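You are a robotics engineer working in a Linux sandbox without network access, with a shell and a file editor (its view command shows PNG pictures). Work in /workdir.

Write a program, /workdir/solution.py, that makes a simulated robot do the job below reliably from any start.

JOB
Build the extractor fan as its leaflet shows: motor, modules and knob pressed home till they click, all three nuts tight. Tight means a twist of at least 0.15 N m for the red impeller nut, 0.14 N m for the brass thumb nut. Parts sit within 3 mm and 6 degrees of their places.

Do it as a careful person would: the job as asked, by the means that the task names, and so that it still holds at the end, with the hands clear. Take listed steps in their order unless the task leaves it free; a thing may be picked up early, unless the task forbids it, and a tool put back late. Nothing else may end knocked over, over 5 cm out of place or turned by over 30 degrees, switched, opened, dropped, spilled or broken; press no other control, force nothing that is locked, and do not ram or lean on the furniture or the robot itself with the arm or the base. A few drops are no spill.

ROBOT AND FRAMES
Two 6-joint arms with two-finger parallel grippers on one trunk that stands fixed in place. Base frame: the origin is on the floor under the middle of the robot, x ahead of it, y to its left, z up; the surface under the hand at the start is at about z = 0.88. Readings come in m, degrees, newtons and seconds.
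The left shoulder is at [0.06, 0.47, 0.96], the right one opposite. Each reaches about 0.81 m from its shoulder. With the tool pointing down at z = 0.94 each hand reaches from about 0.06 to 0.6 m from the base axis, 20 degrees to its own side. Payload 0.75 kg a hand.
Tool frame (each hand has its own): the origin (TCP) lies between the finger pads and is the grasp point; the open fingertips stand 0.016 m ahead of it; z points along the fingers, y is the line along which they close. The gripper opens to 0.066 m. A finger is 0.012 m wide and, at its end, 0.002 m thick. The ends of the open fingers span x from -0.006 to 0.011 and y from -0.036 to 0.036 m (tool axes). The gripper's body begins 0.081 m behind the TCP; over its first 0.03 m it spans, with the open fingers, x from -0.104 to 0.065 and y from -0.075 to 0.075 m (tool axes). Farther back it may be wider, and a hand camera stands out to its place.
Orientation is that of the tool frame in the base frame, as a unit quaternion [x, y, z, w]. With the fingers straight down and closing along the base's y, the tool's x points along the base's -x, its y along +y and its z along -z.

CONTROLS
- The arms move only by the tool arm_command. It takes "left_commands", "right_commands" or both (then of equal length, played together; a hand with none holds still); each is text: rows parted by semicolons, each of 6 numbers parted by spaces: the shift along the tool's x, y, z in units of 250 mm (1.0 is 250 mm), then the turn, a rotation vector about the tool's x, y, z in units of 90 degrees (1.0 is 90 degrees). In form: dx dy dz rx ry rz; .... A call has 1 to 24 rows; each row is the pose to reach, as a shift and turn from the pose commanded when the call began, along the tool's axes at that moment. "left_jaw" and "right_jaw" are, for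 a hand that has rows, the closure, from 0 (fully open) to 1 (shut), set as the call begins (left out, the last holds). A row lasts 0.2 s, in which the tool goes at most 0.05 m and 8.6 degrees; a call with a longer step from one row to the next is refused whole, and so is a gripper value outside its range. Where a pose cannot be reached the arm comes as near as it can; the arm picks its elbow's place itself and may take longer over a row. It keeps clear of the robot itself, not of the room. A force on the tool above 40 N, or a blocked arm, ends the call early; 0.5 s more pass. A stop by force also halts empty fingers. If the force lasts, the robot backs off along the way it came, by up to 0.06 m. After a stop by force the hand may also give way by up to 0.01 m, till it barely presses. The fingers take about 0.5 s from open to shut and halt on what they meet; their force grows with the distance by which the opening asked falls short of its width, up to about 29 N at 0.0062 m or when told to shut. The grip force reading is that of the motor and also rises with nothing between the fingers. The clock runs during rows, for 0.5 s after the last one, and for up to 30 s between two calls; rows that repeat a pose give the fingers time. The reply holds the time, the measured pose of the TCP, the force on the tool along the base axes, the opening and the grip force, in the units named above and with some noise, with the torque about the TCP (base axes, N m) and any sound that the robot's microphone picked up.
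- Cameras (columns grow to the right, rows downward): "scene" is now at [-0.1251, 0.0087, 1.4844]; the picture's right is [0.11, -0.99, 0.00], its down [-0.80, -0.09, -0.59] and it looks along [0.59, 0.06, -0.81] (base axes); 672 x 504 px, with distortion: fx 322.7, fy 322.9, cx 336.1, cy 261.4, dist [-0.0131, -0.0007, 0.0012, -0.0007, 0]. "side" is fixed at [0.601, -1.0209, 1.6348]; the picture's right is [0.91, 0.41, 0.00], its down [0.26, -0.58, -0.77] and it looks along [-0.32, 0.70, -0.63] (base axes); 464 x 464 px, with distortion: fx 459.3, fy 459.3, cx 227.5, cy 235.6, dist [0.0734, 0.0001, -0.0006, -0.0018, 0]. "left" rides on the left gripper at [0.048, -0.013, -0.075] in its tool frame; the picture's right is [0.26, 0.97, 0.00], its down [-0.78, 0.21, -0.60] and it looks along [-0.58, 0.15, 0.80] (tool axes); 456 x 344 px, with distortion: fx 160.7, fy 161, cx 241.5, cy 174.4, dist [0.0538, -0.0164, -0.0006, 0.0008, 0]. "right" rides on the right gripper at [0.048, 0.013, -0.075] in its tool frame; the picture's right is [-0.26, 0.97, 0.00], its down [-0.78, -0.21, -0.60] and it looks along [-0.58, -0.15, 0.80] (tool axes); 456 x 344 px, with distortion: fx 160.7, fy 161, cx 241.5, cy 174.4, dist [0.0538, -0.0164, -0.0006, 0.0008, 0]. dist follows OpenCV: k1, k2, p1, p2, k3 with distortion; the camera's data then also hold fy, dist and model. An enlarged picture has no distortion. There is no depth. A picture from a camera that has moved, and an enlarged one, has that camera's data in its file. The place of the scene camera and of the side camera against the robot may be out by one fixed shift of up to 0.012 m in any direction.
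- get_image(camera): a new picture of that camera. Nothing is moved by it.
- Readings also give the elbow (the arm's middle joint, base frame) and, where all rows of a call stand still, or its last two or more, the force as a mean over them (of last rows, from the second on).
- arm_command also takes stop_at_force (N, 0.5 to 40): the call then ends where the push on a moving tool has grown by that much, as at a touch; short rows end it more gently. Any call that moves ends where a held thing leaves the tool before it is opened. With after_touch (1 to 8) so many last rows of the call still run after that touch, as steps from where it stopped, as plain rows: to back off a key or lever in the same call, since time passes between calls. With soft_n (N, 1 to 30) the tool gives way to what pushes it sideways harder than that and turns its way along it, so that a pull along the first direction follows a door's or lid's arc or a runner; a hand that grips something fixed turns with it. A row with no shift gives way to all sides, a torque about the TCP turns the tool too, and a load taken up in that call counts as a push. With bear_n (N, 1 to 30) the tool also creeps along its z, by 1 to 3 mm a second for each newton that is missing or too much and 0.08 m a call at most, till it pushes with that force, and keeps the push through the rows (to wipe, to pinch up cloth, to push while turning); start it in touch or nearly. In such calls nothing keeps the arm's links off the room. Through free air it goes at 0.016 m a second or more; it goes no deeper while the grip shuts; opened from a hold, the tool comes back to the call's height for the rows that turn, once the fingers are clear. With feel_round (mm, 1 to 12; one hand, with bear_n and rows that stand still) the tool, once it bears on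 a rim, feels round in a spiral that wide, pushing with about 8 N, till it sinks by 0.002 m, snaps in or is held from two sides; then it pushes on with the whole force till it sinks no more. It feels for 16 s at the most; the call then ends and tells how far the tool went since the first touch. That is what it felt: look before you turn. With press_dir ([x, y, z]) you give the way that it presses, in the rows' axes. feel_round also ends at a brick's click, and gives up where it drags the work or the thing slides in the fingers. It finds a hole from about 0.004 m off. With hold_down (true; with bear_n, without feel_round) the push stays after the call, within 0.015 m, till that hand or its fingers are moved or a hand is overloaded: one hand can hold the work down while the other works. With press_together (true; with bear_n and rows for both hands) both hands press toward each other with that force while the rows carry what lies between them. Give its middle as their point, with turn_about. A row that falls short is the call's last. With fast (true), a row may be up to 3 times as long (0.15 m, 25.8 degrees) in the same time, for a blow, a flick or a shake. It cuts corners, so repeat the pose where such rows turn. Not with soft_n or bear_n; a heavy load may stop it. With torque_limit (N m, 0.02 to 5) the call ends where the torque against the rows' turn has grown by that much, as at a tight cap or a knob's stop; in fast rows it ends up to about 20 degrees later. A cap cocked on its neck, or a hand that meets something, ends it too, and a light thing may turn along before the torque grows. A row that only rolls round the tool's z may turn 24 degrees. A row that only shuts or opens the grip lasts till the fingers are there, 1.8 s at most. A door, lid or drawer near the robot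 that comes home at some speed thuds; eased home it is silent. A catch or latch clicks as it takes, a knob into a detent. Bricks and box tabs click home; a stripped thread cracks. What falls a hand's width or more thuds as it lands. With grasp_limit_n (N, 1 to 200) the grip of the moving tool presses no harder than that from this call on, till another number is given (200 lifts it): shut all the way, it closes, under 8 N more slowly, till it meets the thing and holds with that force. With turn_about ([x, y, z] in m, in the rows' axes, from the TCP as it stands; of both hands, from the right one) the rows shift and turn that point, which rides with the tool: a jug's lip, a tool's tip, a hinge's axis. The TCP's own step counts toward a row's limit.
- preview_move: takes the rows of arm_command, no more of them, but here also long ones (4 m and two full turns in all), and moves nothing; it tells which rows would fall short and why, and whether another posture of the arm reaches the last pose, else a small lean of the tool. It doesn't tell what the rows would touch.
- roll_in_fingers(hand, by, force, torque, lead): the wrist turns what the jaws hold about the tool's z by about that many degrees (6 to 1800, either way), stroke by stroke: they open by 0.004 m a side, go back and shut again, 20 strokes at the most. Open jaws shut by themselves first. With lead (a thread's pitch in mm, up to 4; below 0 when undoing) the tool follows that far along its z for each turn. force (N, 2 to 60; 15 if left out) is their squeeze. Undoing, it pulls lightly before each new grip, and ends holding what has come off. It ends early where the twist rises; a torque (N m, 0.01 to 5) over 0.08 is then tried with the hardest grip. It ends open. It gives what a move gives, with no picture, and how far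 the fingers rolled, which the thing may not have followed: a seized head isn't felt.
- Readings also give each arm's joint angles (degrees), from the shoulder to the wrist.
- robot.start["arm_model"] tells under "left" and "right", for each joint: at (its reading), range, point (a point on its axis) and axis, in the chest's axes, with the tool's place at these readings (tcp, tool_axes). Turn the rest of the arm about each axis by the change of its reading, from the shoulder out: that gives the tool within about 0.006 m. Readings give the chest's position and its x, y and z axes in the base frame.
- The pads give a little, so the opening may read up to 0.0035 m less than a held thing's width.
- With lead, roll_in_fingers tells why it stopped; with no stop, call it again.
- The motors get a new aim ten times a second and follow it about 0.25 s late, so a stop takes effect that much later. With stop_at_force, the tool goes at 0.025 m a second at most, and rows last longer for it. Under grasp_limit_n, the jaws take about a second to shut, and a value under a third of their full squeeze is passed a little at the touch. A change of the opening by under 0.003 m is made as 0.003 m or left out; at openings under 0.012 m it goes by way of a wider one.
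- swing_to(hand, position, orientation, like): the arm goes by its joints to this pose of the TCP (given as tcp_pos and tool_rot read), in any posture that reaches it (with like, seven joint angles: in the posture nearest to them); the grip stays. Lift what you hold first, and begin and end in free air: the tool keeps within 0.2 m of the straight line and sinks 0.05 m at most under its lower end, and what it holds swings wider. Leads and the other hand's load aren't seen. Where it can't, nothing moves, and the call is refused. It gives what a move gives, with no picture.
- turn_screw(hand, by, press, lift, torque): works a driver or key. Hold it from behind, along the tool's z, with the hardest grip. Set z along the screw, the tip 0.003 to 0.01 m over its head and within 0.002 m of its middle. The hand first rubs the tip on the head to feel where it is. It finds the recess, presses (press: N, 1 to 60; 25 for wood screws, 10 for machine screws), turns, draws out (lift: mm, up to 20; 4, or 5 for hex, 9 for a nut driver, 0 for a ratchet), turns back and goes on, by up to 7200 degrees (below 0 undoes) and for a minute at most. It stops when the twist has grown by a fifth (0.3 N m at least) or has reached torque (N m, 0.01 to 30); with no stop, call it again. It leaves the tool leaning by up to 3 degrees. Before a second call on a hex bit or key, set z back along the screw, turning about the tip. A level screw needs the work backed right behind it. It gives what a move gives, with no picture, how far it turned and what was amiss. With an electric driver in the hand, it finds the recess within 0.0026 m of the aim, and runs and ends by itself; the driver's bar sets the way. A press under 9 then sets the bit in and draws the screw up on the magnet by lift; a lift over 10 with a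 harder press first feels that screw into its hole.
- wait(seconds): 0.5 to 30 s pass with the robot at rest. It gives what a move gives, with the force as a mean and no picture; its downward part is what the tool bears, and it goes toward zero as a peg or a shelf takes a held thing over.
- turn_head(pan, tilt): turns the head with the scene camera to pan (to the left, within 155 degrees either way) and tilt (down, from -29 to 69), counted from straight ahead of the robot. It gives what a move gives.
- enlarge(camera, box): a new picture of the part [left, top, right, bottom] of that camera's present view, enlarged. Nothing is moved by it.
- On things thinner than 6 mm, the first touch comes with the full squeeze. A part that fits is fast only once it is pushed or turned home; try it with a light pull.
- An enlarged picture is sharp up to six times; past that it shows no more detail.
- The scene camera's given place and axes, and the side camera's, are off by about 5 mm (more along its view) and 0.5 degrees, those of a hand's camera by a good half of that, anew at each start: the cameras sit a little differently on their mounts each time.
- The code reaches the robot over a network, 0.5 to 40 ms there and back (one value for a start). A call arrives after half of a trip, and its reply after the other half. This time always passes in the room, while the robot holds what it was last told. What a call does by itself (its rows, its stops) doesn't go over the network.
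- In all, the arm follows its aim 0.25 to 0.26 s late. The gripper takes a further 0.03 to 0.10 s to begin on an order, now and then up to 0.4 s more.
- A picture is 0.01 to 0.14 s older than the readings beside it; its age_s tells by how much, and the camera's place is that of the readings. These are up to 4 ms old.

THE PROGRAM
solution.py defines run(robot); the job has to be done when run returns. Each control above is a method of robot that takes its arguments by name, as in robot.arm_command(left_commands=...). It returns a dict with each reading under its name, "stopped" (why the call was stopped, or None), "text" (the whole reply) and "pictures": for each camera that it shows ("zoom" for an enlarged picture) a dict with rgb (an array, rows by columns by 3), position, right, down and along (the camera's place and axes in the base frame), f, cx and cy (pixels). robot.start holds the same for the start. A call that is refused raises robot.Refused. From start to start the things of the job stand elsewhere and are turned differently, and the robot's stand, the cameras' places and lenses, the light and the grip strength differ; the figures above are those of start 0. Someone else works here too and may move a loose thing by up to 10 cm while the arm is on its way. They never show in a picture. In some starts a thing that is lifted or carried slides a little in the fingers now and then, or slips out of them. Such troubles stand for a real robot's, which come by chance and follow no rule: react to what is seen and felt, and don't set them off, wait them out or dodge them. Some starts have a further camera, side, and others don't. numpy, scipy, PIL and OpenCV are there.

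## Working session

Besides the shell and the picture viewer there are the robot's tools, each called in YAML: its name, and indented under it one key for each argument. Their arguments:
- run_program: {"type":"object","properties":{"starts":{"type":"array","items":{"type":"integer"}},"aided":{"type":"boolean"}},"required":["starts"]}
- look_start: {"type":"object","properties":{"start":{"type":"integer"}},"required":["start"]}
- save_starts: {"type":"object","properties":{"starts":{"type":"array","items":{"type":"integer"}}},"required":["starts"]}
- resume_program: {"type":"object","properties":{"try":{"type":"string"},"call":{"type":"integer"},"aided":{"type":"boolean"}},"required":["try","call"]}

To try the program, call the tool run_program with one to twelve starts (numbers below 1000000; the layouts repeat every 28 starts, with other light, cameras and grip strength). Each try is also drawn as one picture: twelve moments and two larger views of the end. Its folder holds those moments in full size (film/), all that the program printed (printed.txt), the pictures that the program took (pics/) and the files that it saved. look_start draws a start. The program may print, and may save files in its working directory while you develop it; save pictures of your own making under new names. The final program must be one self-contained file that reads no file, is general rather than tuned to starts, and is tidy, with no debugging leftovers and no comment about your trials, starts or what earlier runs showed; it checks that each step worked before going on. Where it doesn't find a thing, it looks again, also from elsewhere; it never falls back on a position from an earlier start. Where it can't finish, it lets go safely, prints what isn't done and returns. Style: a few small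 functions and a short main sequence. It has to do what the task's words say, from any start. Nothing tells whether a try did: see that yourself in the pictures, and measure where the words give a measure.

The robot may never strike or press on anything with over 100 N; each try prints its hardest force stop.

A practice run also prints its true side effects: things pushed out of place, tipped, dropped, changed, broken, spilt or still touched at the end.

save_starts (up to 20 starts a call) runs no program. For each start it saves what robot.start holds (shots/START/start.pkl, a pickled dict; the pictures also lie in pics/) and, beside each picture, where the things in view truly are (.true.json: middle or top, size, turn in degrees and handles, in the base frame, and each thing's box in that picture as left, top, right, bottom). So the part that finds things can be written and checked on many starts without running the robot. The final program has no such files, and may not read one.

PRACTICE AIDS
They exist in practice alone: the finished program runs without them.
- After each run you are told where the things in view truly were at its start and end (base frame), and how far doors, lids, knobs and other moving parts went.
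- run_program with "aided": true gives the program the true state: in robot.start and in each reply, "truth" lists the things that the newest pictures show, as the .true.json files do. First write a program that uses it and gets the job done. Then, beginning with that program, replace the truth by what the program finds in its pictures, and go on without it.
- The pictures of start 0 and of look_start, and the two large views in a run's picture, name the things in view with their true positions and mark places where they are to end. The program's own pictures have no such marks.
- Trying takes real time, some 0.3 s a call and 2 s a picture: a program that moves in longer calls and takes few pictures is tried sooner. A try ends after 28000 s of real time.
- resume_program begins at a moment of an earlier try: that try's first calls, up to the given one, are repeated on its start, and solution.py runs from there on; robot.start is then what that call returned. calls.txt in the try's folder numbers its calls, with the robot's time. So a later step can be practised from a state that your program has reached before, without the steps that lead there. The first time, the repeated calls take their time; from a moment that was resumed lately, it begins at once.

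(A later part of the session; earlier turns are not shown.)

```bash
cd /workdir && cat src/i_plan.py src/j_find.py
```

```text
# ---------------------------------------------------------------- choosing grips, stopovers and the housing's place

STANDOFF = 0.035
BACK = shift(-STANDOFF * Z)


def posture_costs(arm, tools, rise=0.015):
    """What speaks against these poses of the tool, as far as the arm goes."""
    cost = np.full(tools.shape[:-2], np.inf)
    level = (tools[..., 2, 2] < -0.5) & (abs(tools[..., 2, 1]) < 0.45)
    level &= norm(tools[..., :3, 3] - arm.chain.shoulder, axis=-1) < 0.76
    tools = tools[level]
    q = arm.chain.joints(tools)
    margin = np.minimum(q - Chain.LOW, Chain.HIGH - q).min(1)
    for T in (shift(rise * Z) @ tools, tools @ BACK):
        margin[margin > 0] = np.minimum(margin[margin > 0], arm.chain.margin(T[margin > 0]))
    cost[level] = (np.where(margin > 0, 1 + 3 * np.exp(-abs(margin) / 8), np.inf) + 3 * (1 + tools[:, 2, 2])
                   + 8 * tools[:, 2, 1] ** 2 + 0.2 * (q[:, 5] / 180) ** 2)
    return cost


def room_costs(terrain, tools, grip):
    """What speaks against these poses of the tool, as far as the things round it go."""
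    cost = np.full(len(tools), np.inf)
    k = np.flatnonzero(terrain.admits(tools, grip.ajar, TIGHT))
    k = k[terrain.admits(tools[k] @ BACK, grip.ajar, TIGHT)]
    cost[k] = 5
    for gap, margin, price in ((grip.ajar, CLOSE, 1.7), (grip.opening, CLOSE, 1), (grip.opening, ROOMY, 0)):
        k = k[terrain.admits(tools[k], gap, margin)]
        cost[k] = price
    return cost


def grip_costs(arm, part, grip, placements, terrain, rise=0.015):
    """For each placement of the part, what speaks against the best pose of the tool with this grip, and that pose."""
    tools = placements[:, None] @ part.spins @ grip.T
    cost = posture_costs(arm, tools, rise) + (grip.lean / 90) ** 2
    if len(placements) > 1:
        cost[cost.argsort(1).argsort(1) >= 3] = np.inf
    reached = np.isfinite(cost)
    if reached.any():
        cost[reached] += room_costs(terrain, tools[reached], grip)
    best = cost.argmin(1)
    return cost[range(len(best)), best], tools[range(len(best)), best]


def home_costs(rig, part, holds, housings):
    """For each hold and each pose of the housing, what speaks against putting the part home."""
    terrain = Terrain(rig, part)
    costs = np.full((len(holds), len(housings)), np.inf)
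    for k, (arm, grip) in enumerate(holds):
        if abs(grip.lean) <= (0 if part.fixing == "thread" else 34):
            tools = part.home @ part.spins @ grip.T
            foot_hidden = grip.lean > 12 and grip.point[2] > 20 * MM and part.fixing == "click"
            room = room_costs(terrain, rig.housing.T @ tools, grip) + (grip.lean / 20) ** 2 + 8 * foot_hidden
            tools, room = tools[np.isfinite(room)], room[np.isfinite(room)]
            posture = posture_costs(arm, housings[:, None] @ tools, part.depth + 8 * MM)
            costs[k] = (2 * posture - 1 + room).min(1, initial=np.inf)
    return costs


def stopovers(rig, part, terrain):
    """Free places on the board, with the part upright or on its side."""
    headings = range(0, 360, 30)
    turns = [rot(Z * a) for a in headings[:1 if part.round else None]]
    if part.T[2, 2] < 0.5:
        side = toward(90 * round(heading(part.unspun(part.T)[2]) / 90))
        turns += [rot(Z * a) @ rot(swing(side, Z)) for a in headings]
    spots = apply(rig.board, np.array([[x, y, 0] for x in np.arange(-4, 5) * 0.021 for y in np.arange(-17, 18) * 0.021]))
    places = np.array([shift(spot) @ T for T in (part.resting(turn, 0 * Z) for turn in turns) for spot in spots])
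    places = places[terrain.lack(places, part.coarse, WIDE) < (Terrain.MARGINS[WIDE][1] + 1) * MM]
    upright = places[:, 2, 2] > 0.5
    random = np.random.default_rng(0)
    return np.vstack([random.permutation(places[upright])[:300], random.permutation(places[~upright])[:60]])


def holds_now(rig, part, terrain):
    """Each arm with each grip, what speaks against taking the part so, and the pose of the tool."""
    holds = [(arm, grip) for arm in rig.arms for grip in part.grips]
    here = [grip_costs(arm, part, grip, part.unspun(part.T)[None], terrain) for arm, grip in holds]
    return holds, np.array([cost[0] for cost, _ in here]), [tools[0] for _, tools in here]


def plan(rig, part):
    """The first move of the cheapest way to bring a part home: arm, grip, the tool's pose, and a stopover or None."""
    terrain = Terrain(rig, part)
    holds, first, tools = holds_now(rig, part, terrain)
    last = home_costs(rig, part, holds, rig.housing.T[None])[:, 0]
    if not np.isfinite(first.min() + last.min()):
        raise Trouble(f"the {part.name} or its place is out of reach")
    onward = last
    if (first + last).min() > first.min() + last.min() + 4:
        places = stopovers(rig, part, terrain)
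        table = np.full((len(holds), len(places)), np.inf)
        for k, (arm, grip) in enumerate(holds):
            if first[k] < first.min() + 2.5 or last[k] < last.min() + 3 or part.T[2, 2] < 0.5 and 30 < abs(grip.lean) < 60:
                table[k] = grip_costs(arm, part, grip, places, terrain)[0]
        for _ in range(3):
            via = table + (table + onward[:, None]).min(0) + 2 * norm(places[:, :2, 3] - part.T[:2, 3], axis=1) + 2
            onward = np.minimum(last, via.min(1, initial=np.inf))
    k = (first + onward).argmin()
    if not np.isfinite(first[k] + onward[k]):
        raise Trouble(f"there is no way to bring the {part.name} home")
    return *holds[k], tools[k], places[via[k].argmin()] if onward[k] < last[k] else None


def plan_aside(rig, part):
    """A move that takes away the loose neighbour which keeps the fingers from a part, or None."""
    def best_grip(*left_out):
        return holds_now(rig, part, Terrain(rig, part, *left_out))[1].min()

    now = best_grip()
    for other in rig.parts:
        if now < 7 or other is part or other.mounted or other.T is None:
            continue
        if norm(other.centre - part.centre) < other.radius + 0.12 and best_grip(other) < now - 4:
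            terrain = Terrain(rig, other)
            holds, first, tools = holds_now(rig, other, terrain)
            places = stopovers(rig, other, terrain)
            apart = norm(places[:, :2, 3] - part.centre[:2], axis=1)
            cheap = np.argsort(first)[:30]
            total = np.array([first[k] + grip_costs(holds[k][0], other, holds[k][1], places, terrain)[0] for k in cheap])
            total += np.where(apart > other.radius + 0.08, 5 * apart, np.inf)
            if np.isfinite(total.min(initial=np.inf)):
                k, place = np.unravel_index(total.argmin(), total.shape)
                return other, *holds[cheap[k]], tools[cheap[k]], places[place]
    return None


def slide_goals(rig):
    """Poses on the board to which the housing could slide, and what speaks against each."""
    steps = np.array([(x * 0.015, y * 0.02, a) for x in range(-5, 4) for y in range(-9, 10) for a in range(-60, 61, 20)])

    def after(steps):
        turns = Rotation.from_rotvec(np.outer(steps[:, 2], Z), degrees=True).as_matrix()
        poses = np.tile(rig.housing.T, (len(steps), 1, 1))
        poses[:, :3, :3] = turns @ poses[:, :3, :3]
        poses[:, :2, 3] += steps[:, :2]
        return poses

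    corners = np.array([[x, y, 0, 1] for x in (-0.08, 0.08) for y in (-0.055, 0.055)])
    corners = corners @ (inv(rig.board) @ after(steps)).transpose(0, 2, 1)
    steps = steps[(abs(corners[..., :2]) < [0.11, 0.29]).all((1, 2))]
    cost = 2.5 + 10 * norm(steps[:, :2], axis=1) + abs(steps[:, 2]) / 40
    ways = [inv(after(steps * share)).astype(np.float32) for share in np.linspace(0, 1, 7)]
    for part in rig.parts:
        if part.T is not None and not part.mounted:
            points = np.unique(np.round(apply(part.T, part.coarse)[:, :2] / 0.006), axis=0).astype(np.float32) * 0.006
            room = np.array([(abs(points @ B[:, :2, :2].transpose(0, 2, 1) + B[:, None, :2, 3]) - [0.09, 0.065]).max(2).min(1)
                             for B in ways])
            cost += 12 * (room.min(0) < np.minimum(room[0] - MM, 0.005)) / (0.1 if part.radius > 0.035 else 1)
            cost += 60 * np.maximum(np.minimum(room[0], 0.045) - room[-1].clip(min=0), 0)
    return after(steps), cost


def taking_costs(rig, part, *left_out):
    """Roughly, what speaks against getting a part into each hold, if need be by way of a stopover."""
    holds, first, _ = holds_now(rig, part, Terrain(rig, part, *left_out))
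    for arm in rig.arms:
        own = np.array([hold[0] is arm for hold in holds])
        first[own] = np.minimum(first[own], first[own].min() + 4)
    return holds, np.minimum(first, first.min() + 7)[:, None]


def plan_slide(rig, part):
    """Arm, grip and goal for sliding the housing, if that makes the part or its place easier to reach."""
    holds, first = taking_costs(rig, part)
    staying = (first + home_costs(rig, part, holds, rig.housing.T[None])).min()
    if staying < 9:
        return None
    goals, cost = slide_goals(rig)
    apart = norm(goals[:, :2, 3] - part.centre[:2], axis=1) - norm(rig.housing.T[:2, 3] - part.centre[:2])
    first = np.where(apart > 0.05, taking_costs(rig, part, rig.housing, *rig.mounted)[1], first)
    cost += (first + home_costs(rig, part, holds, goals)).min(0)
    goals, cost = goals[cost < staying - 1], cost[cost < staying - 1]
    grips = np.array([grip.T for grip in rig.housing.grips])
    room = room_costs(Terrain(rig), rig.housing.T @ grips, rig.housing.grips[0])
    total = np.array([cost[:, None] + room + (posture_costs(arm, rig.housing.T @ grips)
                                              + posture_costs(arm, goals[:, None] @ grips)) / 2 for arm in rig.arms])
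    if not total.min(initial=np.inf) < staying:
        return None
    side, goal, grip = np.unravel_index(total.argmin(), total.shape)
    return rig.arms[side], rig.housing.grips[grip], goals[goal]


# ---------------------------------------------------------------- finding the parts

def mark_vote(view, part, T, others):
    """Positive if the view shows the part's marks where they would be in that pose, negative if it shows none."""
    vote = 0
    for spot, surround, normal in part.marks:
        points = apply(T, np.vstack([spot, surround]))
        facing = unit(view.eye - points.mean(0)) @ T[:3, :3] @ normal
        if facing > 0.3 and view.shows(points, others).mean() > 0.85:
            colours = np.log(sample(view.rgb, view.project(points)) + 10)
            contrast = np.percentile(norm(colours[:len(spot)] - np.median(colours[len(spot):], 0), axis=1), 75)
            vote += facing * np.clip(np.log(contrast / 0.3 + 1e-3), -1, 1)
    return vote


def check_ends(view, part, others):
    """Weighs which end of the part is its top; tells whether that changed."""
    part.votes += mark_vote(view, part, part.T, others) - mark_vote(view, part, part.T @ part.flip, others)
    flipped = part.votes < 0
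    if flipped:
        part.T, part.votes = part.T @ part.flip, -part.votes
    return flipped
```

```bash
cd /workdir && cat src/k_hands.py src/l_nuts.py src/m_job.py
```

```text
# ---------------------------------------------------------------- picking and placing

def look_at(arm, part):
    """Refines the pose of a part in front of the hand's camera."""
    view = arm.view(part.centre + (part.corners - part.centre) * (1 + 0.008 / part.radius))
    fit = register([view], part.shape, part.T, leeway(3, np.array([3, 3, 1.5])), others=arm.rig.others(part))
    arm.fit = fit
    if fit.score < 0.42:
        raise Trouble(f"the {part.name} is not where it was")
    part.T = fit.T
    if check_ends(view, part, arm.rig.others(part)):
        raise Trouble(f"the {part.name} lies the other way round")


def look_in_hand(arm):
    """Refines the pose of the held part in the fingers. Gives the view."""
    part = arm.held
    others = arm.rig.others(part)
    view = arm.view(part.centre + (part.corners - part.centre) * (1 + 0.006 / part.radius))
    pads = apply(view.tool, Grip.DEPTH * MM * Z)
    snug, loose = (register([view], part.shape, view.tool @ arm.load, leeway(*np.array(spread), view.tool), pads, others)
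                   for spread in (([0.3, 0.6, 0.3], [1, 0.7, 0.7]), ([3, 7, 3], [2.5, 1, 3])))
    fit = loose if loose.score > snug.score + 0.04 else snug
    arm.fit = fit
    if fit.score < 0.35:
        raise Trouble(f"the {part.name} is not in the fingers as it was")
    arm.grip = arm.grip.at(inv(fit.T) @ view.tool)
    return view


def look_at_housing(arm, *closer):
    """The pose of the housing as the hand's camera sees it."""
    housing = arm.rig.sight_housing([arm.view(arm.rig.housing.corners), *closer], arm)
    if housing is None:
        raise Trouble("the housing is not where it was")
    return housing


def take_hold(arm, part, grip, tool):
    """Goes to a part, looks at it from near by and grips it."""
    rig, planned = arm.rig, tool @ inv(grip.T)
    for other in rig.arms:
        if other is not arm:
            park(other)
    terrain = Terrain(rig) if part is rig.housing else Terrain(rig, part)
    roomy = terrain.admits(np.array([tool, tool @ BACK]), grip.opening, CLOSE).all()
    travel(arm, tool @ BACK, gap=grip.opening if roomy else grip.ajar)
    for back in (14 * MM, 0):
        if part is not rig.housing:
            look_at(arm, part)
        tool = part.aligned(look_at_housing(arm) if part is rig.housing else part.T, planned) @ grip.T
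        arm.settle(tool @ shift(-back * Z), -6 * MM * tool[:3, 2], 6 if back else 1.6)
    arm.stay(5, 0, grasp_limit_n=200)
    if abs(arm.gap - grip.width) > 4.5 * MM or arm.gap < grip.width / 4:
        raise Trouble(f"the fingers missed the {part.name}")


def pick(arm, part, grip, tool):
    take_hold(arm, part, grip, tool)
    before = part.T if part.name == "impeller" else part.aligned(part.T, tool @ inv(grip.T))
    arm.held, arm.grip = part, grip.at(inv(before) @ arm.T)
    arm.line(shift(15 * MM * Z) @ arm.T)
    arm.line(arm.chain.reaching(shift(20 * MM * Z) @ arm.T), 0.6)
    look_in_hand(arm)


def tool_for(arm, T, rise=0.015):
    """The best pose of the tool that puts the held part at T."""
    part, now = arm.held, arm.T @ arm.load
    if norm((now - T)[:2, 3]) > 8 * MM or angle(now[:3, 2], T[:3, 2]) > 20:
        cost, tools = grip_costs(arm, part, arm.grip, T[None], Terrain(arm.rig), rise)
        if not np.isfinite(cost[0]):
            raise Trouble(f"there is no room to put the {part.name} down")
        now = tools[0] @ arm.load
    return part.aligned(T, now) @ arm.grip.T


def release(arm, grip):
    """Opens the fingers and draws them back."""
    arm.line(arm.T)
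    if arm.held:
        arm.held.T, arm.held = arm.T @ arm.load, None
    arm.stay(3, grip.ajar)
    arm.line(arm.T @ BACK)


def set_down(arm, T):
    part, tool = arm.held, tool_for(arm, T)
    travel(arm, shift(15 * MM * Z) @ tool)
    look_in_hand(arm)
    tool = part.aligned(T, tool @ arm.load) @ arm.grip.T
    arm.line(shift(4 * MM * Z) @ tool)
    arm.line(shift(-2 * MM * Z) @ tool, 0.1)
    release(arm, arm.grip)
    look_at(arm, part)


def slide(arm, grip, goal):
    """Slides the housing over the board."""
    rig = arm.rig
    start = rig.housing.T
    take_hold(arm, rig.housing, grip, start @ grip.T)
    start = rig.housing.T
    hold = inv(start) @ arm.T
    arm.follow([arm.chain.joints(between(start, goal, share) @ hold) for share in np.linspace(0, 1, 30)], 0.25)
    reached = arm.T @ inv(hold)
    rig.move_housing(pose(rot(Z * heading(reached[:3, 0])), [*reached[:2, 3], BOARD]))
    rig.doubt_housing(4, 5)
    release(arm, grip)
    look_at_housing(arm)


# ---------------------------------------------------------------- fitting parts

def place_seen(arm):
    """The place of the held part in the housing, as the arm reckons."""
    rig, part = arm.rig, arm.held
    close = look_in_hand(arm)
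    if part.name != "cover":
        return look_at_housing(arm, close) @ part.home
    held = arm.T @ arm.load
    view = rig.view(np.vstack([rig.housing.corners, apply(held, part.shape.corners)]))
    view.screens = [(finger_shape(arm.gap), arm.T)]
    housing = rig.sight_housing([view], least=0.35)
    fit = register([view], part.shape, held, leeway(np.array([0.3, 0.3, 1]), np.array([2, 2, 0.5])))
    arm.fit = fit
    if housing is None or fit.score < 0.35:
        raise Trouble("the head's camera does not show the cover over the housing")
    return held @ inv(fit.T) @ housing @ part.home


def hover(arm):
    """Brings the held part to just above its place. Gives the tool's pose with the part home."""
    rig, part = arm.rig, arm.held
    tool = tool_for(arm, rig.housing.T @ part.home, part.depth + 8 * MM)
    if norm((arm.T @ arm.load - tool @ arm.load)[:2, 3]) > 10 * MM:
        travel(arm, arm.chain.reaching(shift((part.depth + 22 * MM) * Z) @ tool))
    for above, within in ((12 * MM, 3), (5 * MM, 1.3)):
        tool = part.aligned(place_seen(arm), tool @ arm.load) @ arm.grip.T
        if arm.chain.margin(tool) < -5:
            raise Trouble(f"the {part.name} does not reach its place in this grip")
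        arm.settle(shift((part.depth + above) * Z) @ tool, 6 * MM * Z, within, arm.load[:3, 3], 0.3)
    return tool


def height_above(arm, tool):
    """How far the held part is above where it would be with the tool in that pose."""
    return (arm.T @ arm.load - tool @ arm.load)[2, 3]


def dip_in(arm, tool, attempt):
    """Tilts the held part so that an edge catches at the mouth of its place, and glides it up to that catch."""
    part = arm.held
    tilt = -10 if part.name in ("impeller", "knob") else 10
    mouth = shift(part.depth * Z) @ tool @ arm.load
    ways = np.array([mouth[:3, :3] @ toward(corner) for corner in (55, 125, 235, 305)])
    tools = np.array([shift(-1.5 * MM * way) @ turn_about(mouth[:3, 3], tilt * np.cross(Z, way)) @ mouth @ arm.grip.T
                      for way in ways])
    outward = ways @ unit(mouth[:3, 3] - arm.chain.shoulder)
    cost = posture_costs(arm, tools, 5 * MM) + room_costs(Terrain(arm.rig), tools, arm.grip) + 3 * outward
    if not np.isfinite(cost).any():
        return tool
    k = np.argsort(cost)[attempt % np.isfinite(cost).sum()]
    arm.settle(shift(5 * MM * Z) @ tools[k], 5 * MM * Z, 0.9, arm.load[:3, 3], 0.2)
    arm.line(shift(-1.5 * MM * Z) @ tools[k], 0.06)
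    arm.glide((arm.T @ arm.load)[:3, 3], 5 * MM * ways[k])
    arm.line(shift((1.5 * ways[k] - 5 * Z) * MM) @ arm.T, 0.05)
    return shift([*(arm.T @ arm.load - mouth)[:2, 3], 0]) @ shift(ways[k] * MM) @ tool


def press(arm, clicks, forces=(12, 20, 26, 30)):
    """Leans down harder and harder till so many clicks have been heard."""
    for force in forces:
        if arm.rig.clicks < clicks:
            arm.bear(force)


def enter(arm, clicks):
    """Gets the held part into the mouth of its place. Gives the tool's pose with the part home."""
    rig, part = arm.rig, arm.held
    for attempt in range(12):
        tool = hover(arm)
        if attempt % 2 and part.radius < 0.06:
            tool = dip_in(arm, tool, attempt // 2)
        arm.line(shift((part.depth - 3.5 * MM) * Z) @ tool, 0.07)
        rig.doubt_housing(1.5, 3)
        if part.fixing:
            press(arm, clicks, (12, 20))
            if rig.clicks >= clicks or height_above(arm, place_seen(arm) @ arm.grip.T) < part.depth - 3 * MM:
                return tool
        elif height_above(arm, tool) < part.depth - 0.7 * MM:
            arm.line(shift((part.depth - 7 * MM) * Z) @ tool, 0.07)
            if height_above(arm, tool) < part.depth - 3 * MM:
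                return tool
        arm.line(shift(12 * MM * Z) @ arm.T)
    raise Trouble(f"the {part.name} does not go in")


def press_on_top(arm, part, clicks):
    """Pushes a part down with the fingertips, which stand above it."""
    turn = arm.T[:3, :3]
    tip = min((np.array([x, 0, FINGERTIP]) * MM for x in TIP_EDGES), key=lambda point: turn[2] @ point)
    tool = pose(turn, apply(look_at_housing(arm) @ part.home, part.top * Z) - turn @ tip)
    arm.line(shift(16 * MM * Z) @ tool)
    arm.stay(4, part.straddle)
    arm.settle(shift(7 * MM * Z) @ tool, 5 * MM * Z, 1.5, tip)
    arm.line(tool, 0.1)
    press(arm, clicks)
    arm.line(shift(16 * MM * Z) @ tool)


def insert(arm):
    """Lowers the held part into its place, and presses it till it clicks if it is one that does."""
    rig, part = arm.rig, arm.held
    clicks = rig.clicks + (part.fixing == "click")
    tool = enter(arm, clicks)
    if part.fixing:
        press(arm, clicks)
    else:
        arm.line(shift(-MM * Z) @ tool, 0.08)
        arm.bear(5)
    arm.off = height_above(arm, tool)
    release(arm, arm.grip)
    for _ in range(2):
        if rig.clicks < clicks:
            press_on_top(arm, part, clicks)
    if rig.clicks < clicks:
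        raise Trouble(f"the {part.name} does not click")


# ---------------------------------------------------------------- nuts

STROKE = 150  # the wrist rolls this far either way
LIGHT_GRIP, TURNING_GRIP, FULL_GRIP = 5, 20, 200


def roll(arm, degrees, step=22, about=np.eye(4), **options):
    """Turns the tool about the z of a frame that rides with it; tells whether it got there."""
    count = int(abs(degrees) / step) + 1
    aims = [arm.aim @ about @ pose(rot(Z * degrees * (k + 1) / count)) @ inv(about) for k in range(count)]
    return all(arm.command(aims[k:k + 24], **options) for k in range(0, count, 24))


def centre_over(arm, point):
    """Puts the tool upright on a point, without rolling it."""
    for _ in range(6):
        goal = pose(rot(swing(arm.T[:3, 2], -Z)) @ arm.T[:3, :3], point)
        if arm.miss(goal, Grip.DEPTH * MM * Z, 0.4) < 0.9:
            break
        arm.line(goal, learn=0.4)


def look_at_nut(arm, nut):
    """Finds how high on its thread the nut is."""
    rig = arm.rig
    rig.doubt_housing(3, 2)
    home = look_at_housing(arm) @ nut.home
    nut.T = shift((nut.T - home)[2, 3] * Z) @ home
    view = arm.view(nut.centre + (nut.corners - nut.centre) * 1.6)
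    fit = register([view], nut.shape, nut.T, leeway(0.3, np.array([0.5, 0.5, 2])), others=rig.others(nut))
    arm.fit = fit
    if fit.score < 0.35:
        raise Trouble(f"the {nut.name} is not on its thread")
    nut.T = fit.T
    return (nut.T - home)[2, 3]


def regrip(arm, nut, force):
    """Lets go of the nut, rolls the wrist back and grips again. Gives the nut's height on its thread."""
    grip = nut.grips[0]
    arm.stay(3, grip.ajar + 3 * MM)
    centre_over(arm, apply(nut.T, grip.point) + Grip.DEPTH * MM * Z)
    roll(arm, -STROKE - arm.q[5])
    height = look_at_nut(arm, nut)
    centre_over(arm, apply(nut.T, grip.point) + Grip.DEPTH * MM * Z)
    arm.stay(6, 0, grasp_limit_n=force)
    return height


def start_thread(arm):
    """Sets the held nut on the tip of its thread and gives it a first, gentle turn about its own axis."""
    nut, tool = arm.held, hover(arm)
    arm.line(shift((nut.depth - 5 * MM) * Z) @ tool, 0.05)
    arm.stay(2, 0, grasp_limit_n=LIGHT_GRIP)
    roll(arm, max(arm.q[5] - STROKE, -120), 8, arm.load, torque_limit=0.1)
    nut.T, arm.held = arm.T @ arm.load, None


def tighten(arm, nut):
    """Twists the nut on in small steps; tells whether it got tight."""
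    regrip(arm, nut, FULL_GRIP)
    arm.bear(8)
    twists = [0] * 4
    while arm.q[5] < STROKE and twists[-1] < 0.27 and np.median(twists[-4:]) < 0.21:
        roll(arm, 8, 2.1)
        twists.append(arm.reading("moment")[2])
    arm.twists = twists[4:]
    tight = arm.q[5] < STROKE
    arm.line(arm.T)
    return tight


def screw(arm):
    """Runs the held nut down its thread, stroke by stroke, and tightens it."""
    nut = arm.held
    start_thread(arm)
    for _ in range(30):
        near = regrip(arm, nut, TURNING_GRIP) < 1.8 * MM
        arm.bear(4)
        free = roll(arm, 2 * STROKE, 8 if near else 22, torque_limit=0.09)
        arm.line(arm.T)
        if near and not free and tighten(arm, nut):
            return release(arm, nut.grips[0])
    raise Trouble(f"the {nut.name} does not get tight")


# ---------------------------------------------------------------- the job

def fetch(rig, part):
    """Gets a part into a hand that can put it home, after whatever moves that takes. Gives that arm."""
    aside = plan_aside(rig, part)
    if aside:
        other, arm, grip, tool, place = aside
        pick(arm, other, grip, tool)
        set_down(arm, place)
    for _ in range(3):
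        move = plan_slide(rig, part)
        if move is None:
            break
        slide(*move)
    for _ in range(5):
        arm, grip, tool, stopover = plan(rig, part)
        pick(arm, part, grip, tool)
        if stopover is None:
            return arm
        set_down(arm, stopover)
    raise Trouble(f"there is no way to bring the {part.name} home")


def mount(rig, part):
    arm = fetch(rig, part)
    (screw if part.fixing == "thread" else insert)(arm)
    part.mounted = True
    T = rig.housing.T
    if part.name == "cover":
        rig.housing = closed_housing()
    rig.move_housing(T)
```

```bash
cd /workdir && cat dev/env.py dev/shim.py dev/rec.py dev/mosaic.py dev/vis.py; cat solution.py; ls -la /workdir /workdir/runs /workdir/data 2>&1 | head -80
```

```text
import sys; sys.path.insert(0,'/workdir/dev')
import build; build.load()
from fan import *
import fan
from rec import *; from vis import *
import time
np.set_printoptions(suppress=True,precision=2,linewidth=160)
"""Development helpers: truth -> poses, logging, checkpoints."""
from fan import *
import fan, pickle, glob, os, sys, time
from rec import Rec
NAMES={'grey duct ring':'duct ring','fan motor':'motor','black impeller':'impeller','red impeller nut':'red nut','green humidity module':'humidity module','yellow capacitor':'capacitor','blue timer module':'timer module','fan cover':'cover','brass thumb nut':'brass nut','blue timer knob':'knob','fan housing':'housing'}
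_log=None
def log(*a):
    global _log
    if _log is None: _log=open('log.txt','a')
    print(*a,file=_log,flush=True)
def from_truth(rig,tr=None):
    tr=tr or rig.robot.start['truth']
    free=[rig.housing,*rig.parts]
    for t in tr:
        if t['name']=='fan parts board': rig.board=shift([*t['centre'][:2],BOARD])
        p=next((p for p in free if p.name==NAMES.get(t['name'])),None)
        if p:
            free.remove(p);R=rot(Z*t['yaw'])@rot(X*t['tilt']*(t['tilt']>60));p.T=pose(R,t['centre']-R@p.middle)
    rig.housing.T[2,3]=BOARD
def save(rig,tag=''):
    r=rig.robot;rig.robot=None
    pickle.dump(rig,open(f'ck_{r.n+getattr(rig,"base",0):04d}{tag}.pkl','wb'));rig.robot=r
def restore(robot,path):
    rig=pickle.load(open(path,'rb'));rig.robot=robot;rig.reply=robot.start;rig.base=int(os.path.basename(path)[3:7]);rig.__dict__.setdefault('clicks',0)
    h,ps=(closed_housing if rig.parts[7].mounted else open_housing)(),fan_parts()
    for old,new in zip([rig.housing,*rig.parts],[h,*ps]):
        old.__dict__.update({k:v for k,v in new.__dict__.items() if k not in('T','mounted','votes')});old.__dict__.setdefault('votes',0)
    return rig
def mm(v): return np.round(np.asarray(v)*1e3,1)
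def off(A,B):
    "B relative to A: mm, deg"
    D=inv(A)@B;return '%s mm %s deg'%(mm(D[:3,3]),rotvec(D).round(1))
_vinit=View.__init__
def _init(s,picture,*a,**k): _vinit(s,picture,*a,**k);s.src=picture
def _get(s): return {k:v for k,v in s.__dict__.items() if k not in('rgb','dx','dy','_fields')}
def _set(s,d): _vinit(s,d['src']);s.__dict__.update(d)
View.__init__,View.__getstate__,View.__setstate__=_init,_get,_set
class Replay:
    class Refused(Exception): pass
    def __init__(s,run):
        import rec
        s.d,s.log=rec.load(run);s.n=0;s.pics={n:f for n,f,*_ in rec.shots(run)}
        s.start=dict(s.log[0][3]);s.start['pictures']={c:rec.picture(f'{s.d}/pics/000_{c}.png') for c in s.start['pictures']} if os.path.exists(s.d+'/pics/000_scene.png') else {}
    def __getattr__(s,name):
        import rec
        def call(**kw):
            s.n+=1;n,nm,k,r,t=s.log[s.n];assert nm==name,(s.n,nm,name)
            r=dict(r)
            if r.get('pictures'): r['pictures']={c:rec.picture(s.pics[n]) for c in r['pictures']}
            return r
        return call
FITS=[]
def keep_fits(store=None):
    "records every register() call"
    plain=fan.register
    def register(views,shape,T,spread,pivot=None,others=(),**k):
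        args=pickle.dumps((views,shape,T,spread,pivot,list(others),k));F=plain(views,shape,T,spread,pivot,others,**k)
        FITS.append((args,F.T,F.score))
        if store: pickle.dump((args,F.T,F.score),open(store%len(FITS),'wb'))
        return F
    fan.register=register
def trace(pictures=False):
    "logs the main steps"
    def wrap_(name,after):
        f=getattr(fan,name)
        def g(*a,**k):
            rig=getattr(a[0],'rig',a[0]);pre='%s'
            try: r=f(*a,**k)
            except Trouble as e:
                if not getattr(e,'logged',0): log('#%d %.0f'%(num(rig),rig.reply['clock']),'TROUBLE',name,e,'%.2f'%a[0].fit.score if hasattr(a[0],'fit') else '')
                e.logged=1;raise
            t=after(r,*a,**k)
            if t is not None: log('#%d %.0f'%(num(rig),rig.reply['clock']),name,t)
            return r
        setattr(fan,name,g);globals()[name]=g
    wrap_('look_at',lambda r,arm,part:'%s %s %.2f n=%d at %s up %s'%(arm.side[0],part.name,arm.fit.score,arm.fit.count,mm(part.centre),part.T[:3,2].round(2)))
    def lih(r,arm):
        N=inv(arm.grip.nominal);return '%.2f n=%d gap %.1f %s'%(arm.fit.score,arm.fit.count,arm.gap*1e3,off(N,arm.held.aligned(arm.load,N)))
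    wrap_('look_in_hand',lih)
    at=Grip.at
    def at2(s,T):
        g=at(s,T);g.nominal=getattr(s,'nominal',s.T);return g
    Grip.at=at2
    wrap_('height_above',lambda r,arm,tool:'%s'%mm((arm.T@arm.load-tool@arm.load)[:3,3]))
    wrap_('dip_in',lambda r,arm,tool,k:'%s'%mm((r-tool)[:2,3]))
    wrap_('plan',lambda r,rig,part,*a:r and '%s: %s lean %d h %.0f q %s stop %s'%(part.name,r[0].side,r[1].lean,r[1].point[2]*1e3,r[0].chain.joints(r[2]).round(),r[3] is not None and mm(r[3][:3,3])))
    wrap_('plan_slide',lambda r,rig,part:r and '%s: %s lean %d %s'%(part.name,r[0].side,r[1].lean,off(rig.housing.T,r[2])))
    wrap_('plan_aside',lambda r,rig,part:r and '%s: %s'%(part.name,r[0].name))
    wrap_('slide',lambda r,arm,grip,goal:off(goal,arm.rig.housing.T))
    wrap_('take_hold',lambda r,arm,part,*a:'gap %.1f'%(arm.gap*1e3))
    wrap_('place_seen',lambda r,arm:'%.2f %s'%(arm.fit.score,off(r,arm.held.aligned(arm.T@arm.load,r))))
    wrap_('enter',lambda r,arm,*a:'')
    wrap_('insert',lambda r,arm:'h %.1f clicks %d'%(arm.off*1e3,arm.rig.clicks))
    wrap_('press',lambda r,arm,f,*a:'%d %s at %s F %s clicks %d'%(f,a,mm(arm.T[:3,3]),arm.reading('wrist_force').round(),arm.rig.clicks))
    wrap_('regrip',lambda r,arm,nut,f:'h %.1f sc %.2f gap %.1f clicks %d %s'%(r*1e3,arm.fit.score,arm.gap*1e3,arm.rig.clicks,truth_of(arm.rig,nut.name+',housing')))
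    wrap_('tighten',lambda r,arm,nut:'%s %s'%(r,np.array(arm.twists)))
    for n in 'set_down travel look_at_housing screw start_thread press_on_top'.split(): wrap_(n,lambda r,*a,**k:None)
    old=Rig.sight_housing
    def sh(s,views,arm=None,**k):
        H=s.housing.T;T=old(s,views,arm,**k)
        log('   housing',arm and arm.side,T is not None and '%.2f n=%d %s'%(s.fit.score,s.fit.count,off(H,T)));return T
    Rig.sight_housing=sh
    st=Arm.settle
    def settle(s,T,*a,**k):
        n=s.rig.robot.n;m=mm((s.T-T)[:3,3]);st(s,T,*a,**k);log('   settle',mm((s.T-T)[:3,3]),'in',s.rig.robot.n-n)
    Arm.settle=settle
    call=Rig.call
    def rc(s,name,**k):
        r=call(s,name,**k);t=[l[:110] for l in r['text'].splitlines() if l.startswith(('heard','stopped')) or 'out of reach' in l]
        if t: log('#%d'%num(s),'  >',t)
        return r
    Rig.call=rc
def num(rig): return rig.robot.n+getattr(rig,'base',0)
def orient(rig,part):
    "lying or tilted parts: pose from a scene zoom near the true place"
    c=part.centre;v=rig.view(c+np.array([[1,1,1],[-1,-1,-1],[1,-1,0],[-1,1,0]])*part.radius*1.3)
    hyp=[rot(Z*a)@rot(X*t) for a in range(0,360,20) for t in((90,) if part.lying else(0,35))]
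    F=max((register([v],part.shape,pose(R,c-R@part.middle),leeway(8,np.array([4,4,1.5])),others=rig.others(part),keep=1) for R in hyp),key=lambda f:f.score)
    part.T=F.T;check_ends(v,part,rig.others(part));log('orient',part.name,'%.2f'%F.score,part.T[:3,2].round(2),'votes %.2f'%part.votes)
def begin(robot):
    robot=Rec(robot);rig=Rig(robot);from_truth(rig);trace()
    for a in rig.arms: park(a)
    tr=robot.get_image(camera='scene')['truth']
    tr=tr+[t for t in robot.start['truth'] if 'centre' in t and not any(norm(np.subtract(t['centre'],u['centre']))<.004 for u in tr if 'centre' in u)]
    from_truth(rig,tr)
    rig.doubt_housing(2,10);rig.sight_housing([rig.view(rig.housing.corners)])
    for a in rig.arms: calibrate(a);park(a)
    for t in tr:
        for p in rig.parts:
            if p.T is not None and t['name'] in NAMES and norm(p.centre-t['centre'])<1e-3 and t['tilt']>15:
                p.lying=t['tilt']>60;orient(rig,p)
    save(rig);return rig
def note(rig,tag=''):
    r=rig.reply;log('  >',tag,'#%d'%(rig.robot.n+getattr(rig,'base',0)),[l for l in r['text'].splitlines() if not l.startswith(('left_','right_','chest','head','clock','left joints','right joints','stops so far'))])
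def truth_of(rig,name):
    r=rig.reply;return ' '.join('%s%s y%d t%d'%(n[:5],mm(t['centre']).astype(int),t['yaw'],t['tilt']) for n in name.split(',') for t in r.get('truth',[]) if NAMES.get(t['name'])==n)
def run_views(run,ck):
    "{call: placed View} for the hand pictures of a run, with the calibration of a checkpoint"
    import rec
    rig=pickle.load(open(glob.glob(f'/workdir/runs/{ck}')[0],'rb'));out={}
    for n,f,last,r,kw in rec.shots(glob.glob(f'/workdir/runs/{run}*')[0]):
        if kw['camera'] in('left','right'):
            def make(f=f,last=last,kw=kw):
                arm=rig.arms[kw['camera']=='right'];v=View(rec.picture(f),screens=[(finger_shape(last[arm.side+'_finger_gap']),np.eye(4))])
                v.q=arm.chain.joints(v.given@inv(arm.given_mount));return arm.placed(v)
            out[n]=make
    return rig,out
"""Development recorder: logs each call and reply (no pixels) to log.pkl."""
import pickle, time, sys, os, json, glob
import numpy as np
class Rec:
    def __init__(s, robot):
        s._r=robot; s.start=robot.start; s.Refused=robot.Refused; s.n=0; s._f=open('log.pkl','wb'); s._t0=time.time()
        s._dump('start',{},robot.start)
    def _dump(s,name,kw,r):
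        q={k:v for k,v in r.items() if k!='pictures'}
        q['pictures']={c:{k:v for k,v in p.items() if k!='rgb'} for c,p in r.get('pictures',{}).items()}
        pickle.dump((s.n,name,kw,q,time.time()-s._t0),s._f); s._f.flush()
    def __getattr__(s,name):
        def call(**kw):
            s.n+=1
            try: r=getattr(s._r,name)(**kw)
            except s.Refused as e:
                s._dump(name,kw,{'refused':str(e)}); raise
            s._dump(name,kw,r); return r
        return call
def load(run):
    d=glob.glob(f'/workdir/runs/{run:03d}_*')[0] if isinstance(run,int) else run
    out=[]
    with open(d+'/log.pkl','rb') as f:
        while True:
            try: out.append(pickle.load(f))
            except EOFError: break
    return d,out
def picture(path):
    from PIL import Image
    p=json.load(open(path[:-4]+'.json'))
    p={k:(np.array(v) if isinstance(v,list) else v) for k,v in p.items()}
    p['rgb']=np.array(Image.open(path).convert('RGB'))
    return p
def shots(run):
    """[(call, file, last readings, reply)] of all pictures a run took."""
    d,log=load(run)
    files=sorted((f for f in glob.glob(d+'/pics/*.png') if int(os.path.basename(f).split('_')[0])>0),key=lambda f:int(os.path.basename(f).split('_')[0]))
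    calls=[];last=None
    for n,name,kw,r,t in log:
        if 'clock' in r: last=r
        if n>0 and r.get('pictures'): calls.append((n,last,r,kw))
    files=files[len(files)-len(calls):]
    return [(n,f,last,r,kw) for (n,last,r,kw),f in zip(calls,files)]
"Offline scene camera made of the 6x tiles of run 022."
exec(open('/workdir/dev/top.py').read().split("if __name__")[0])
import rec
class Mosaic:
    class Refused(Exception): pass
    def __init__(s,start,run='022'):
        d=f'/workdir/runs/{run}_start{start}';_,log=rec.load(d);sh=rec.shots(d);s.n=0
        s.start=pickle.load(open(f'/workdir/shots/{start%28}/start.pkl','rb'))
        s.full=rec.picture(sh[0][1]);s.start['pictures']['scene']=s.full
        s.truth=[]
        for e in log[::-1]:
            for t in e[3].get('truth',[]):
                if 'centre' in t and not any(t['name']==u['name'] and norm(np.subtract(t['centre'],u['centre']))<.003 for u in s.truth): s.truth.append(t)
        s.start['truth']=s.truth
        s.tiles=[rec.picture(f) for n,f,*_ in sh[1:-1]];s.mid=rec.picture(sh[-1][1])
    def get_image(s,camera): s.n+=1;return {'pictures':{'scene':s.full}}
    def enlarge(s,camera,box):
        s.n+=1;H,W=s.tiles[0]['rgb'].shape[:2];k=W/(box[2]-box[0]);F=s.full
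        p=dict(s.tiles[0]);p.update(f=F['f']*k,cx=(F['cx']-box[0])*k,cy=(F['cy']-box[1])*k);p.pop('fy',0)
        out=np.zeros((H,W,3),np.float32)
        for t in [F,*s.tiles]:
            a=t['f']/p['f'];src=t['rgb'].astype(np.float32)
            if a>1.2: src=cv2.GaussianBlur(src,(0,0),.45*np.sqrt(a*a-1))
            M=np.array([[a,0,t['cx']-a*p['cx']],[0,a,t['cy']-a*p['cy']]])
            w=cv2.warpAffine(src,M,(W,H),flags=cv2.INTER_LINEAR|cv2.WARP_INVERSE_MAP,borderMode=cv2.BORDER_REPLICATE)
            m=cv2.warpAffine(np.ones(src.shape[:2],np.float32),M,(W,H),flags=cv2.INTER_NEAREST|cv2.WARP_INVERSE_MAP)>.5
            out[m]=w[m]
        if k<5: out+=np.random.default_rng(s.n).normal(0,2,out.shape)
        p['rgb']=out.clip(0,255).astype(np.uint8);return {'pictures':{'zoom':p}}
STARTS=(28,29,30,31,32,36,37,39)
import cv2, numpy as np
def draw(view,items,scale=2,crop=None,others=()):
    im=cv2.resize(np.clip(view.rgb*1.25,0,255).astype(np.uint8),None,fx=scale,fy=scale,interpolation=cv2.INTER_CUBIC)
    for k,(shape,T) in enumerate(items):
        p,a=view.outline(shape,T,[i for j,i in enumerate(items) if j!=k]+list(others))
        if not len(p): continue
        uv,n=view.trace(p,a,T)
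        for u in uv:
            cv2.circle(im,tuple(((u+.5)*scale*16-8).astype(int)),12,[(255,0,0),(0,255,0),(0,255,255),(255,0,255),(255,255,0)][k%5],-1,cv2.LINE_AA,4)
    if crop is not None:
        x0,y0,x1,y1=[max(int(c*scale),0) for c in crop]; im=im[y0:y1,x0:x1]
    return im
def sheet(ims,cols=3,out='/tmp/m.png',labels=None):
    h=max(i.shape[0] for i in ims);w=max(i.shape[1] for i in ims);cols=min(cols,len(ims))
    W=np.zeros((h*((len(ims)+cols-1)//cols),w*cols,3),np.uint8)
    for k,i in enumerate(ims):
        i=np.ascontiguousarray(i)
        if labels: cv2.putText(i,str(labels[k]),(3,14),0,.45,(255,255,0),1,cv2.LINE_AA)
        W[h*(k//cols):h*(k//cols)+i.shape[0],w*(k%cols):w*(k%cols)+i.shape[1]]=i
    cv2.imwrite(out,W[...,::-1])
exec(open('/workdir/dev/env.py').read())
import shim
from shim import *
def run(robot):
    robot=Rec(robot);rig=Rig(robot);from_truth(rig)
    for a in rig.arms: park(a)
    robot.get_image(camera='scene')
    P=apply(rig.board,np.array([[x,y,z] for x in(-.15,.2) for y in(-.44,.47) for z in(-.01,.07)]))
    uv=rig.lenses['scene'].project(P);lo=np.maximum(uv.min(0),0).astype(int);hi=np.minimum(uv.max(0),[672,504]).astype(int)
    for u in np.linspace(lo[0],hi[0]-112,int(np.ceil((hi[0]-lo[0]-112)/106))+1).astype(int):
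        for v in np.linspace(lo[1],hi[1]-84,int(np.ceil((hi[1]-lo[1]-84)/79))+1).astype(int):
            robot.enlarge(camera='scene',box=[int(u),int(v),int(u)+112,int(v)+84])
    robot.enlarge(camera='scene',box=[int(lo[0])+100,int(lo[1]),int(lo[0])+324,int(lo[1])+168])
ls: cannot access '/workdir/data': No such file or directory
/workdir:
total 48
drwxr-xr-x  8 agent agent 4096 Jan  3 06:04 .
drwxr-xr-x 22 root  root  4096 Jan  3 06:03 ..
drwxr-xr-x  3 agent agent 4096 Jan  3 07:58 dev
-rw-r--r--  1 agent agent  675 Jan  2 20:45 mont.py
drwxr-xr-x  2 agent agent 4096 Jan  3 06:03 pics
drwxr-xr-x 59 agent agent 4096 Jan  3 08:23 runs
drwxr-xr-x 16 agent agent 4096 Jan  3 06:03 shots
-rw-r--r--  1 agent agent  796 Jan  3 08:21 solution.py
drwxr-xr-x  2 agent agent 4096 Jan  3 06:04 src
drwxr-xr-x  3 agent agent 4096 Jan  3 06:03 start0

/workdir/runs:
total 236
drwxr-xr-x 59 agent agent 4096 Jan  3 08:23 .
drwxr-xr-x  8 agent agent 4096 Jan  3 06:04 ..
drwxr-xr-x  3 agent agent 4096 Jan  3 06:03 002_start0
drwxr-xr-x  2 agent agent 4096 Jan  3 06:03 003_start0
drwxr-xr-x  2 agent agent 4096 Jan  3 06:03 004_start0
drwxr-xr-x  2 agent agent 4096 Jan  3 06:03 005_start0
drwxr-xr-x  2 agent agent 4096 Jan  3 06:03 006_start0
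drwxr-xr-x  2 agent agent 4096 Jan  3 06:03 007_start0
drwxr-xr-x  2 agent agent 4096 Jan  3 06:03 007_start5
drwxr-xr-x  2 agent agent 4096 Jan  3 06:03 008_start0
drwxr-xr-x  2 agent agent 4096 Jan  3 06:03 008_start5
drwxr-xr-x  2 agent agent 4096 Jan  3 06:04 009_start0
drwxr-xr-x  2 agent agent 4096 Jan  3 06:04 009_start1
drwxr-xr-x  2 agent agent 4096 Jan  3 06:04 009_start8
drwxr-xr-x  2 agent agent 4096 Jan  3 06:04 010_start0
drwxr-xr-x  2 agent agent 4096 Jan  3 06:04 011_start0
drwxr-xr-x  2 agent agent 4096 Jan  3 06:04 012_start0
drwxr-xr-x  2 agent agent 4096 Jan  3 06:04 013_start0
drwxr-xr-x  2 agent agent 4096 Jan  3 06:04 014_start0
drwxr-xr-x  2 agent agent 4096 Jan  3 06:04 015_start0
drwxr-xr-x  2 agent agent 4096 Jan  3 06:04 016_start0
drwxr-xr-x  2 agent agent 4096 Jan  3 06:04 017_start0
drwxr-xr-x  2 agent agent 4096 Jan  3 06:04 018_start0
drwxr-xr-x  2 agent agent 4096 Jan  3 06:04 019_start0
drwxr-xr-x  2 agent agent 4096 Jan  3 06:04 020_start0
drwxr-xr-x  2 agent agent 4096 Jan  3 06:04 021_start0
drwxr-xr-x  2 agent agent 4096 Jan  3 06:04 022_start28
drwxr-xr-x  2 agent agent 4096 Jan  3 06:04 022_start29
drwxr-xr-x  2 agent agent 4096 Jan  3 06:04 022_start30
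drwxr-xr-x  2 agent agent 4096 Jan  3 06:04 022_start31
drwxr-xr-x  2 agent agent 4096 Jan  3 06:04 022_start32
drwxr-xr-x  2 agent agent 4096 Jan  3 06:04 022_start36
drwxr-xr-x  2 agent agent 4096 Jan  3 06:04 022_start37
drwxr-xr-x  2 agent agent 4096 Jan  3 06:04 022_start39
drwxr-xr-x  2 agent agent 4096 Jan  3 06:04 023_start0
drwxr-xr-x  2 agent agent 4096 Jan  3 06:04 023_start5
drwxr-xr-x  2 agent agent 4096 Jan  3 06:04 024_start0
drwxr-xr-x  4 agent agent 4096 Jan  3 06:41 025_start0
drwxr-xr-x  4 agent agent 4096 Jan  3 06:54 026_start0
drwxr-xr-x  4 agent agent 4096 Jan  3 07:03 027_start0
drwxr-xr-x  4 agent agent 4096 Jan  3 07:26 028_start5
drwxr-xr-x  4 agent agent 4096 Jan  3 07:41 029_start0
drwxr-xr-x  4 agent agent 4096 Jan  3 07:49 030_start0
drwxr-xr-x  4 agent agent 4096 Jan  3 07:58 031_start0
drwxr-xr-x  4 agent agent 4096 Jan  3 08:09 032_start5
drwxr-xr-x  4 agent agent 4096 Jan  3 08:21 033_start5
drwxr-xr-x  4 agent agent 4096 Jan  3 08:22 034_start28
drwxr-xr-x  4 agent agent 4096 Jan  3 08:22 034_start29
drwxr-xr-x  4 agent agent 4096 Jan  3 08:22 034_start30
drwxr-xr-x  4 agent agent 4096 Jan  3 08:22 034_start31
drwxr-xr-x  4 agent agent 4096 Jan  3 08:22 034_start32
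drwxr-xr-x  4 agent agent 4096 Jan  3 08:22 034_start33
drwxr-xr-x  4 agent agent 4096 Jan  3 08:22 034_start34
drwxr-xr-x  4 agent agent 4096 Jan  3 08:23 035_start36
drwxr-xr-x  4 agent agent 4096 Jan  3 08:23 035_start37
drwxr-xr-x  4 agent agent 4096 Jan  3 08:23 035_start38
drwxr-xr-x  4 agent agent 4096 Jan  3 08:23 035_start39
drwxr-xr-x  4 agent agent 4096 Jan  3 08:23 035_start40
drwxr-xr-x  4 agent agent 4096 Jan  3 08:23 035_start41
```

```bash
cd /workdir && mkdir -p data && cat dev/top.py dev/simplan.py dev/sp.sh dev/sub.py dev/build.py; du -sh runs/034_start28; ls runs/034_start28 runs/034_start28/pics | head -40; df -h /workdir | tail -1
```

```text
import sys;exec(open('/workdir/dev/env.py').read())
from shim import *
import json
def truth(s):
    out=[]
    for f in sorted(glob.glob(f'/workdir/shots/{s}/pics/*.true.json')):
        j=json.load(open(f));j=j['things'] if isinstance(j,dict) else j
        for t in j:
            if not any(t['name']==u['name'] and norm(np.subtract(t['centre'],u['centre']))<.002 for u in out): out.append(t)
    return out
def fake(s):
    class R: pass
    r=R();r.start=pickle.load(open(f'/workdir/shots/{s}/start.pkl','rb'));r.start['truth']=truth(s);r.n=0
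    rig=Rig(r);from_truth(rig);return rig
COL={'duct ring':(150,150,150),'motor':(200,200,255),'impeller':(70,70,70),'red nut':(255,0,0),'humidity module':(0,200,0),'capacitor':(255,255,0),'timer module':(0,80,255),'cover':(230,230,200),'brass nut':(200,150,0),'knob':(0,200,255),'housing':(255,255,255)}
def top(rig,k=620):
    im=np.zeros((int(.36*k),int(.84*k),3),np.uint8);b=rig.board[:3,3]
    px=lambda p:np.column_stack([(b[1]+.42-p[...,1])*k,(b[0]+.2-p[...,0])*k]).astype(np.int32)
    cv2.fillConvexPoly(im,px(apply(rig.board,np.array([[.11,.38,0],[-.11,.38,0],[-.11,-.38,0],[.11,-.38,0]]))),(70,45,25))
    for p in (rig.housing,*rig.parts):
        if p.T is None: continue
        h=cv2.convexHull(px(p.corners))
        cv2.polylines(im,[h],True,COL[p.name]) if p is rig.housing else cv2.fillConvexPoly(im,h,COL[p.name])
    for at,r in ((SEAT,.024),(STUDS[0],.005),(STUDS[1],.005)): cv2.circle(im,tuple(px(apply(rig.housing.T,np.array([[*at,0]])*MM))[0]),int(r*k),(255,255,255))
    for a in rig.arms:
        for r,c in((.535,(0,255,0)),(.64,(255,0,255))): cv2.circle(im,tuple(px(a.chain.shoulder[None])[0]),int(r*k),c)
    return im
if __name__=='__main__':
    S=[int(a) for a in sys.argv[1:]];sheet([top(fake(s)) for s in S],2,labels=S)
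import sys;exec(open('/workdir/dev/top.py').read().split("if __name__")[0])
for s in map(int,sys.argv[1:]):
    rig=fake(s);out=[];t0=time.time();tm=0
    for p in rig.parts:
        if p.T is None: out.append(p.name[:4]+'?');continue
        txt=p.name[:4]+('_' if p.T[2,2]<.5 else '')+':'
        try:
            r=plan_aside(rig,p)
            if r: txt+='{%s}'%r[0].name[:5];r[0].T=r[-1]
            for k in range(3):
                t=time.time();r=plan_slide(rig,p);tm=max(tm,time.time()-t)
                if not r: break
                D=r[2]@inv(rig.housing.T);txt+='[%s%d %s %d]'%(r[0].side[0],r[1].lean,mm((r[2]-rig.housing.T)[:2,3]).astype(int),rotvec(D)[2].round());rig.move_housing(r[2])
            for k in range(5):
                t=time.time();arm,g,tool,stop=plan(rig,p);tm=max(tm,time.time()-t)
                txt+='%s%d '%(arm.side[0],g.lean)
                if stop is None: break
                p.T=stop
            T=rig.housing.T@p.home;txt+='%.2f'%norm((T[:3,3]-arm.chain.shoulder)[:2])
        except Trouble as e:
            holds,first,_=holds_now(rig,p,Terrain(rig,p));txt+='FAIL %s first %.1f kin %d d %s'%(str(e)[-5:],first.min(),sum(np.isfinite(posture_costs(a,p.unspun(p.T)@p.spins@g.T)).sum() for a,g in holds),[round(float(norm((p.centre-a.chain.shoulder)[:2])),2) for a in rig.arms])
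        p.mounted=True;p.T=rig.housing.T@p.home;out.append(txt)
        if p.name=='cover': T=rig.housing.T;rig.housing=closed_housing();rig.housing.T=T
    print(s,'%.0fs max %.0f'%(time.time()-t0,tm),' | '.join(out),flush=True)
cd /workdir; python -c "exec(open('/workdir/dev/env.py').read())"; (OMP_NUM_THREADS=1 python dev/simplan.py $1 > /tmp/a.txt 2>&1 &  OMP_NUM_THREADS=1 python dev/simplan.py $2 > /tmp/b.txt 2>&1; wait); cat /tmp/a.txt /tmp/b.txt
def sub(f,a,b,n=1):
    f=f if f[0]=='/' else '/workdir/'+f
    s=open(f).read();assert a in s,(f,a[:60]);open(f,'w').write(s.replace(a,b,n))
def between(f,a,b,new):
    f='/workdir/'+f;s=open(f).read();i=s.index(a);j=s.index(b,i+1) if b else len(s);open(f,'w').write(s[:i]+new+s[j:])
import glob,sys
def build():
    s=''.join(open(f).read() for f in sorted(glob.glob('/workdir/src/*.py'))).rstrip()+'\n'
    return s
def load():
    import types,os
    path='/workdir/dev/fan.py'; s=build()
    if not os.path.exists(path) or open(path).read()!=s: open(path,'w').write(s)
if __name__=='__main__': load()
13M	runs/034_start28
runs/034_start28:
calls.txt
film
film.png
log.pkl
pics
printed.txt
solution.py

runs/034_start28/pics:
000_left.json
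000_left.png
000_right.json
000_right.png
000_scene.json
000_scene.png
000_side.json
000_side.png
004_scene.json
004_scene.png
005_zoom.json
005_zoom.png
006_zoom.json
006_zoom.png
007_zoom.json
007_zoom.png
008_zoom.json
008_zoom.png
009_zoom.json
009_zoom.png
010_zoom.json
010_zoom.png
011_zoom.json
011_zoom.png
012_zoom.json
012_zoom.png
013_zoom.json
013_zoom.png
014_zoom.json
014_zoom.png
/dev/vda        252G  2.2G   79G   3% /
```

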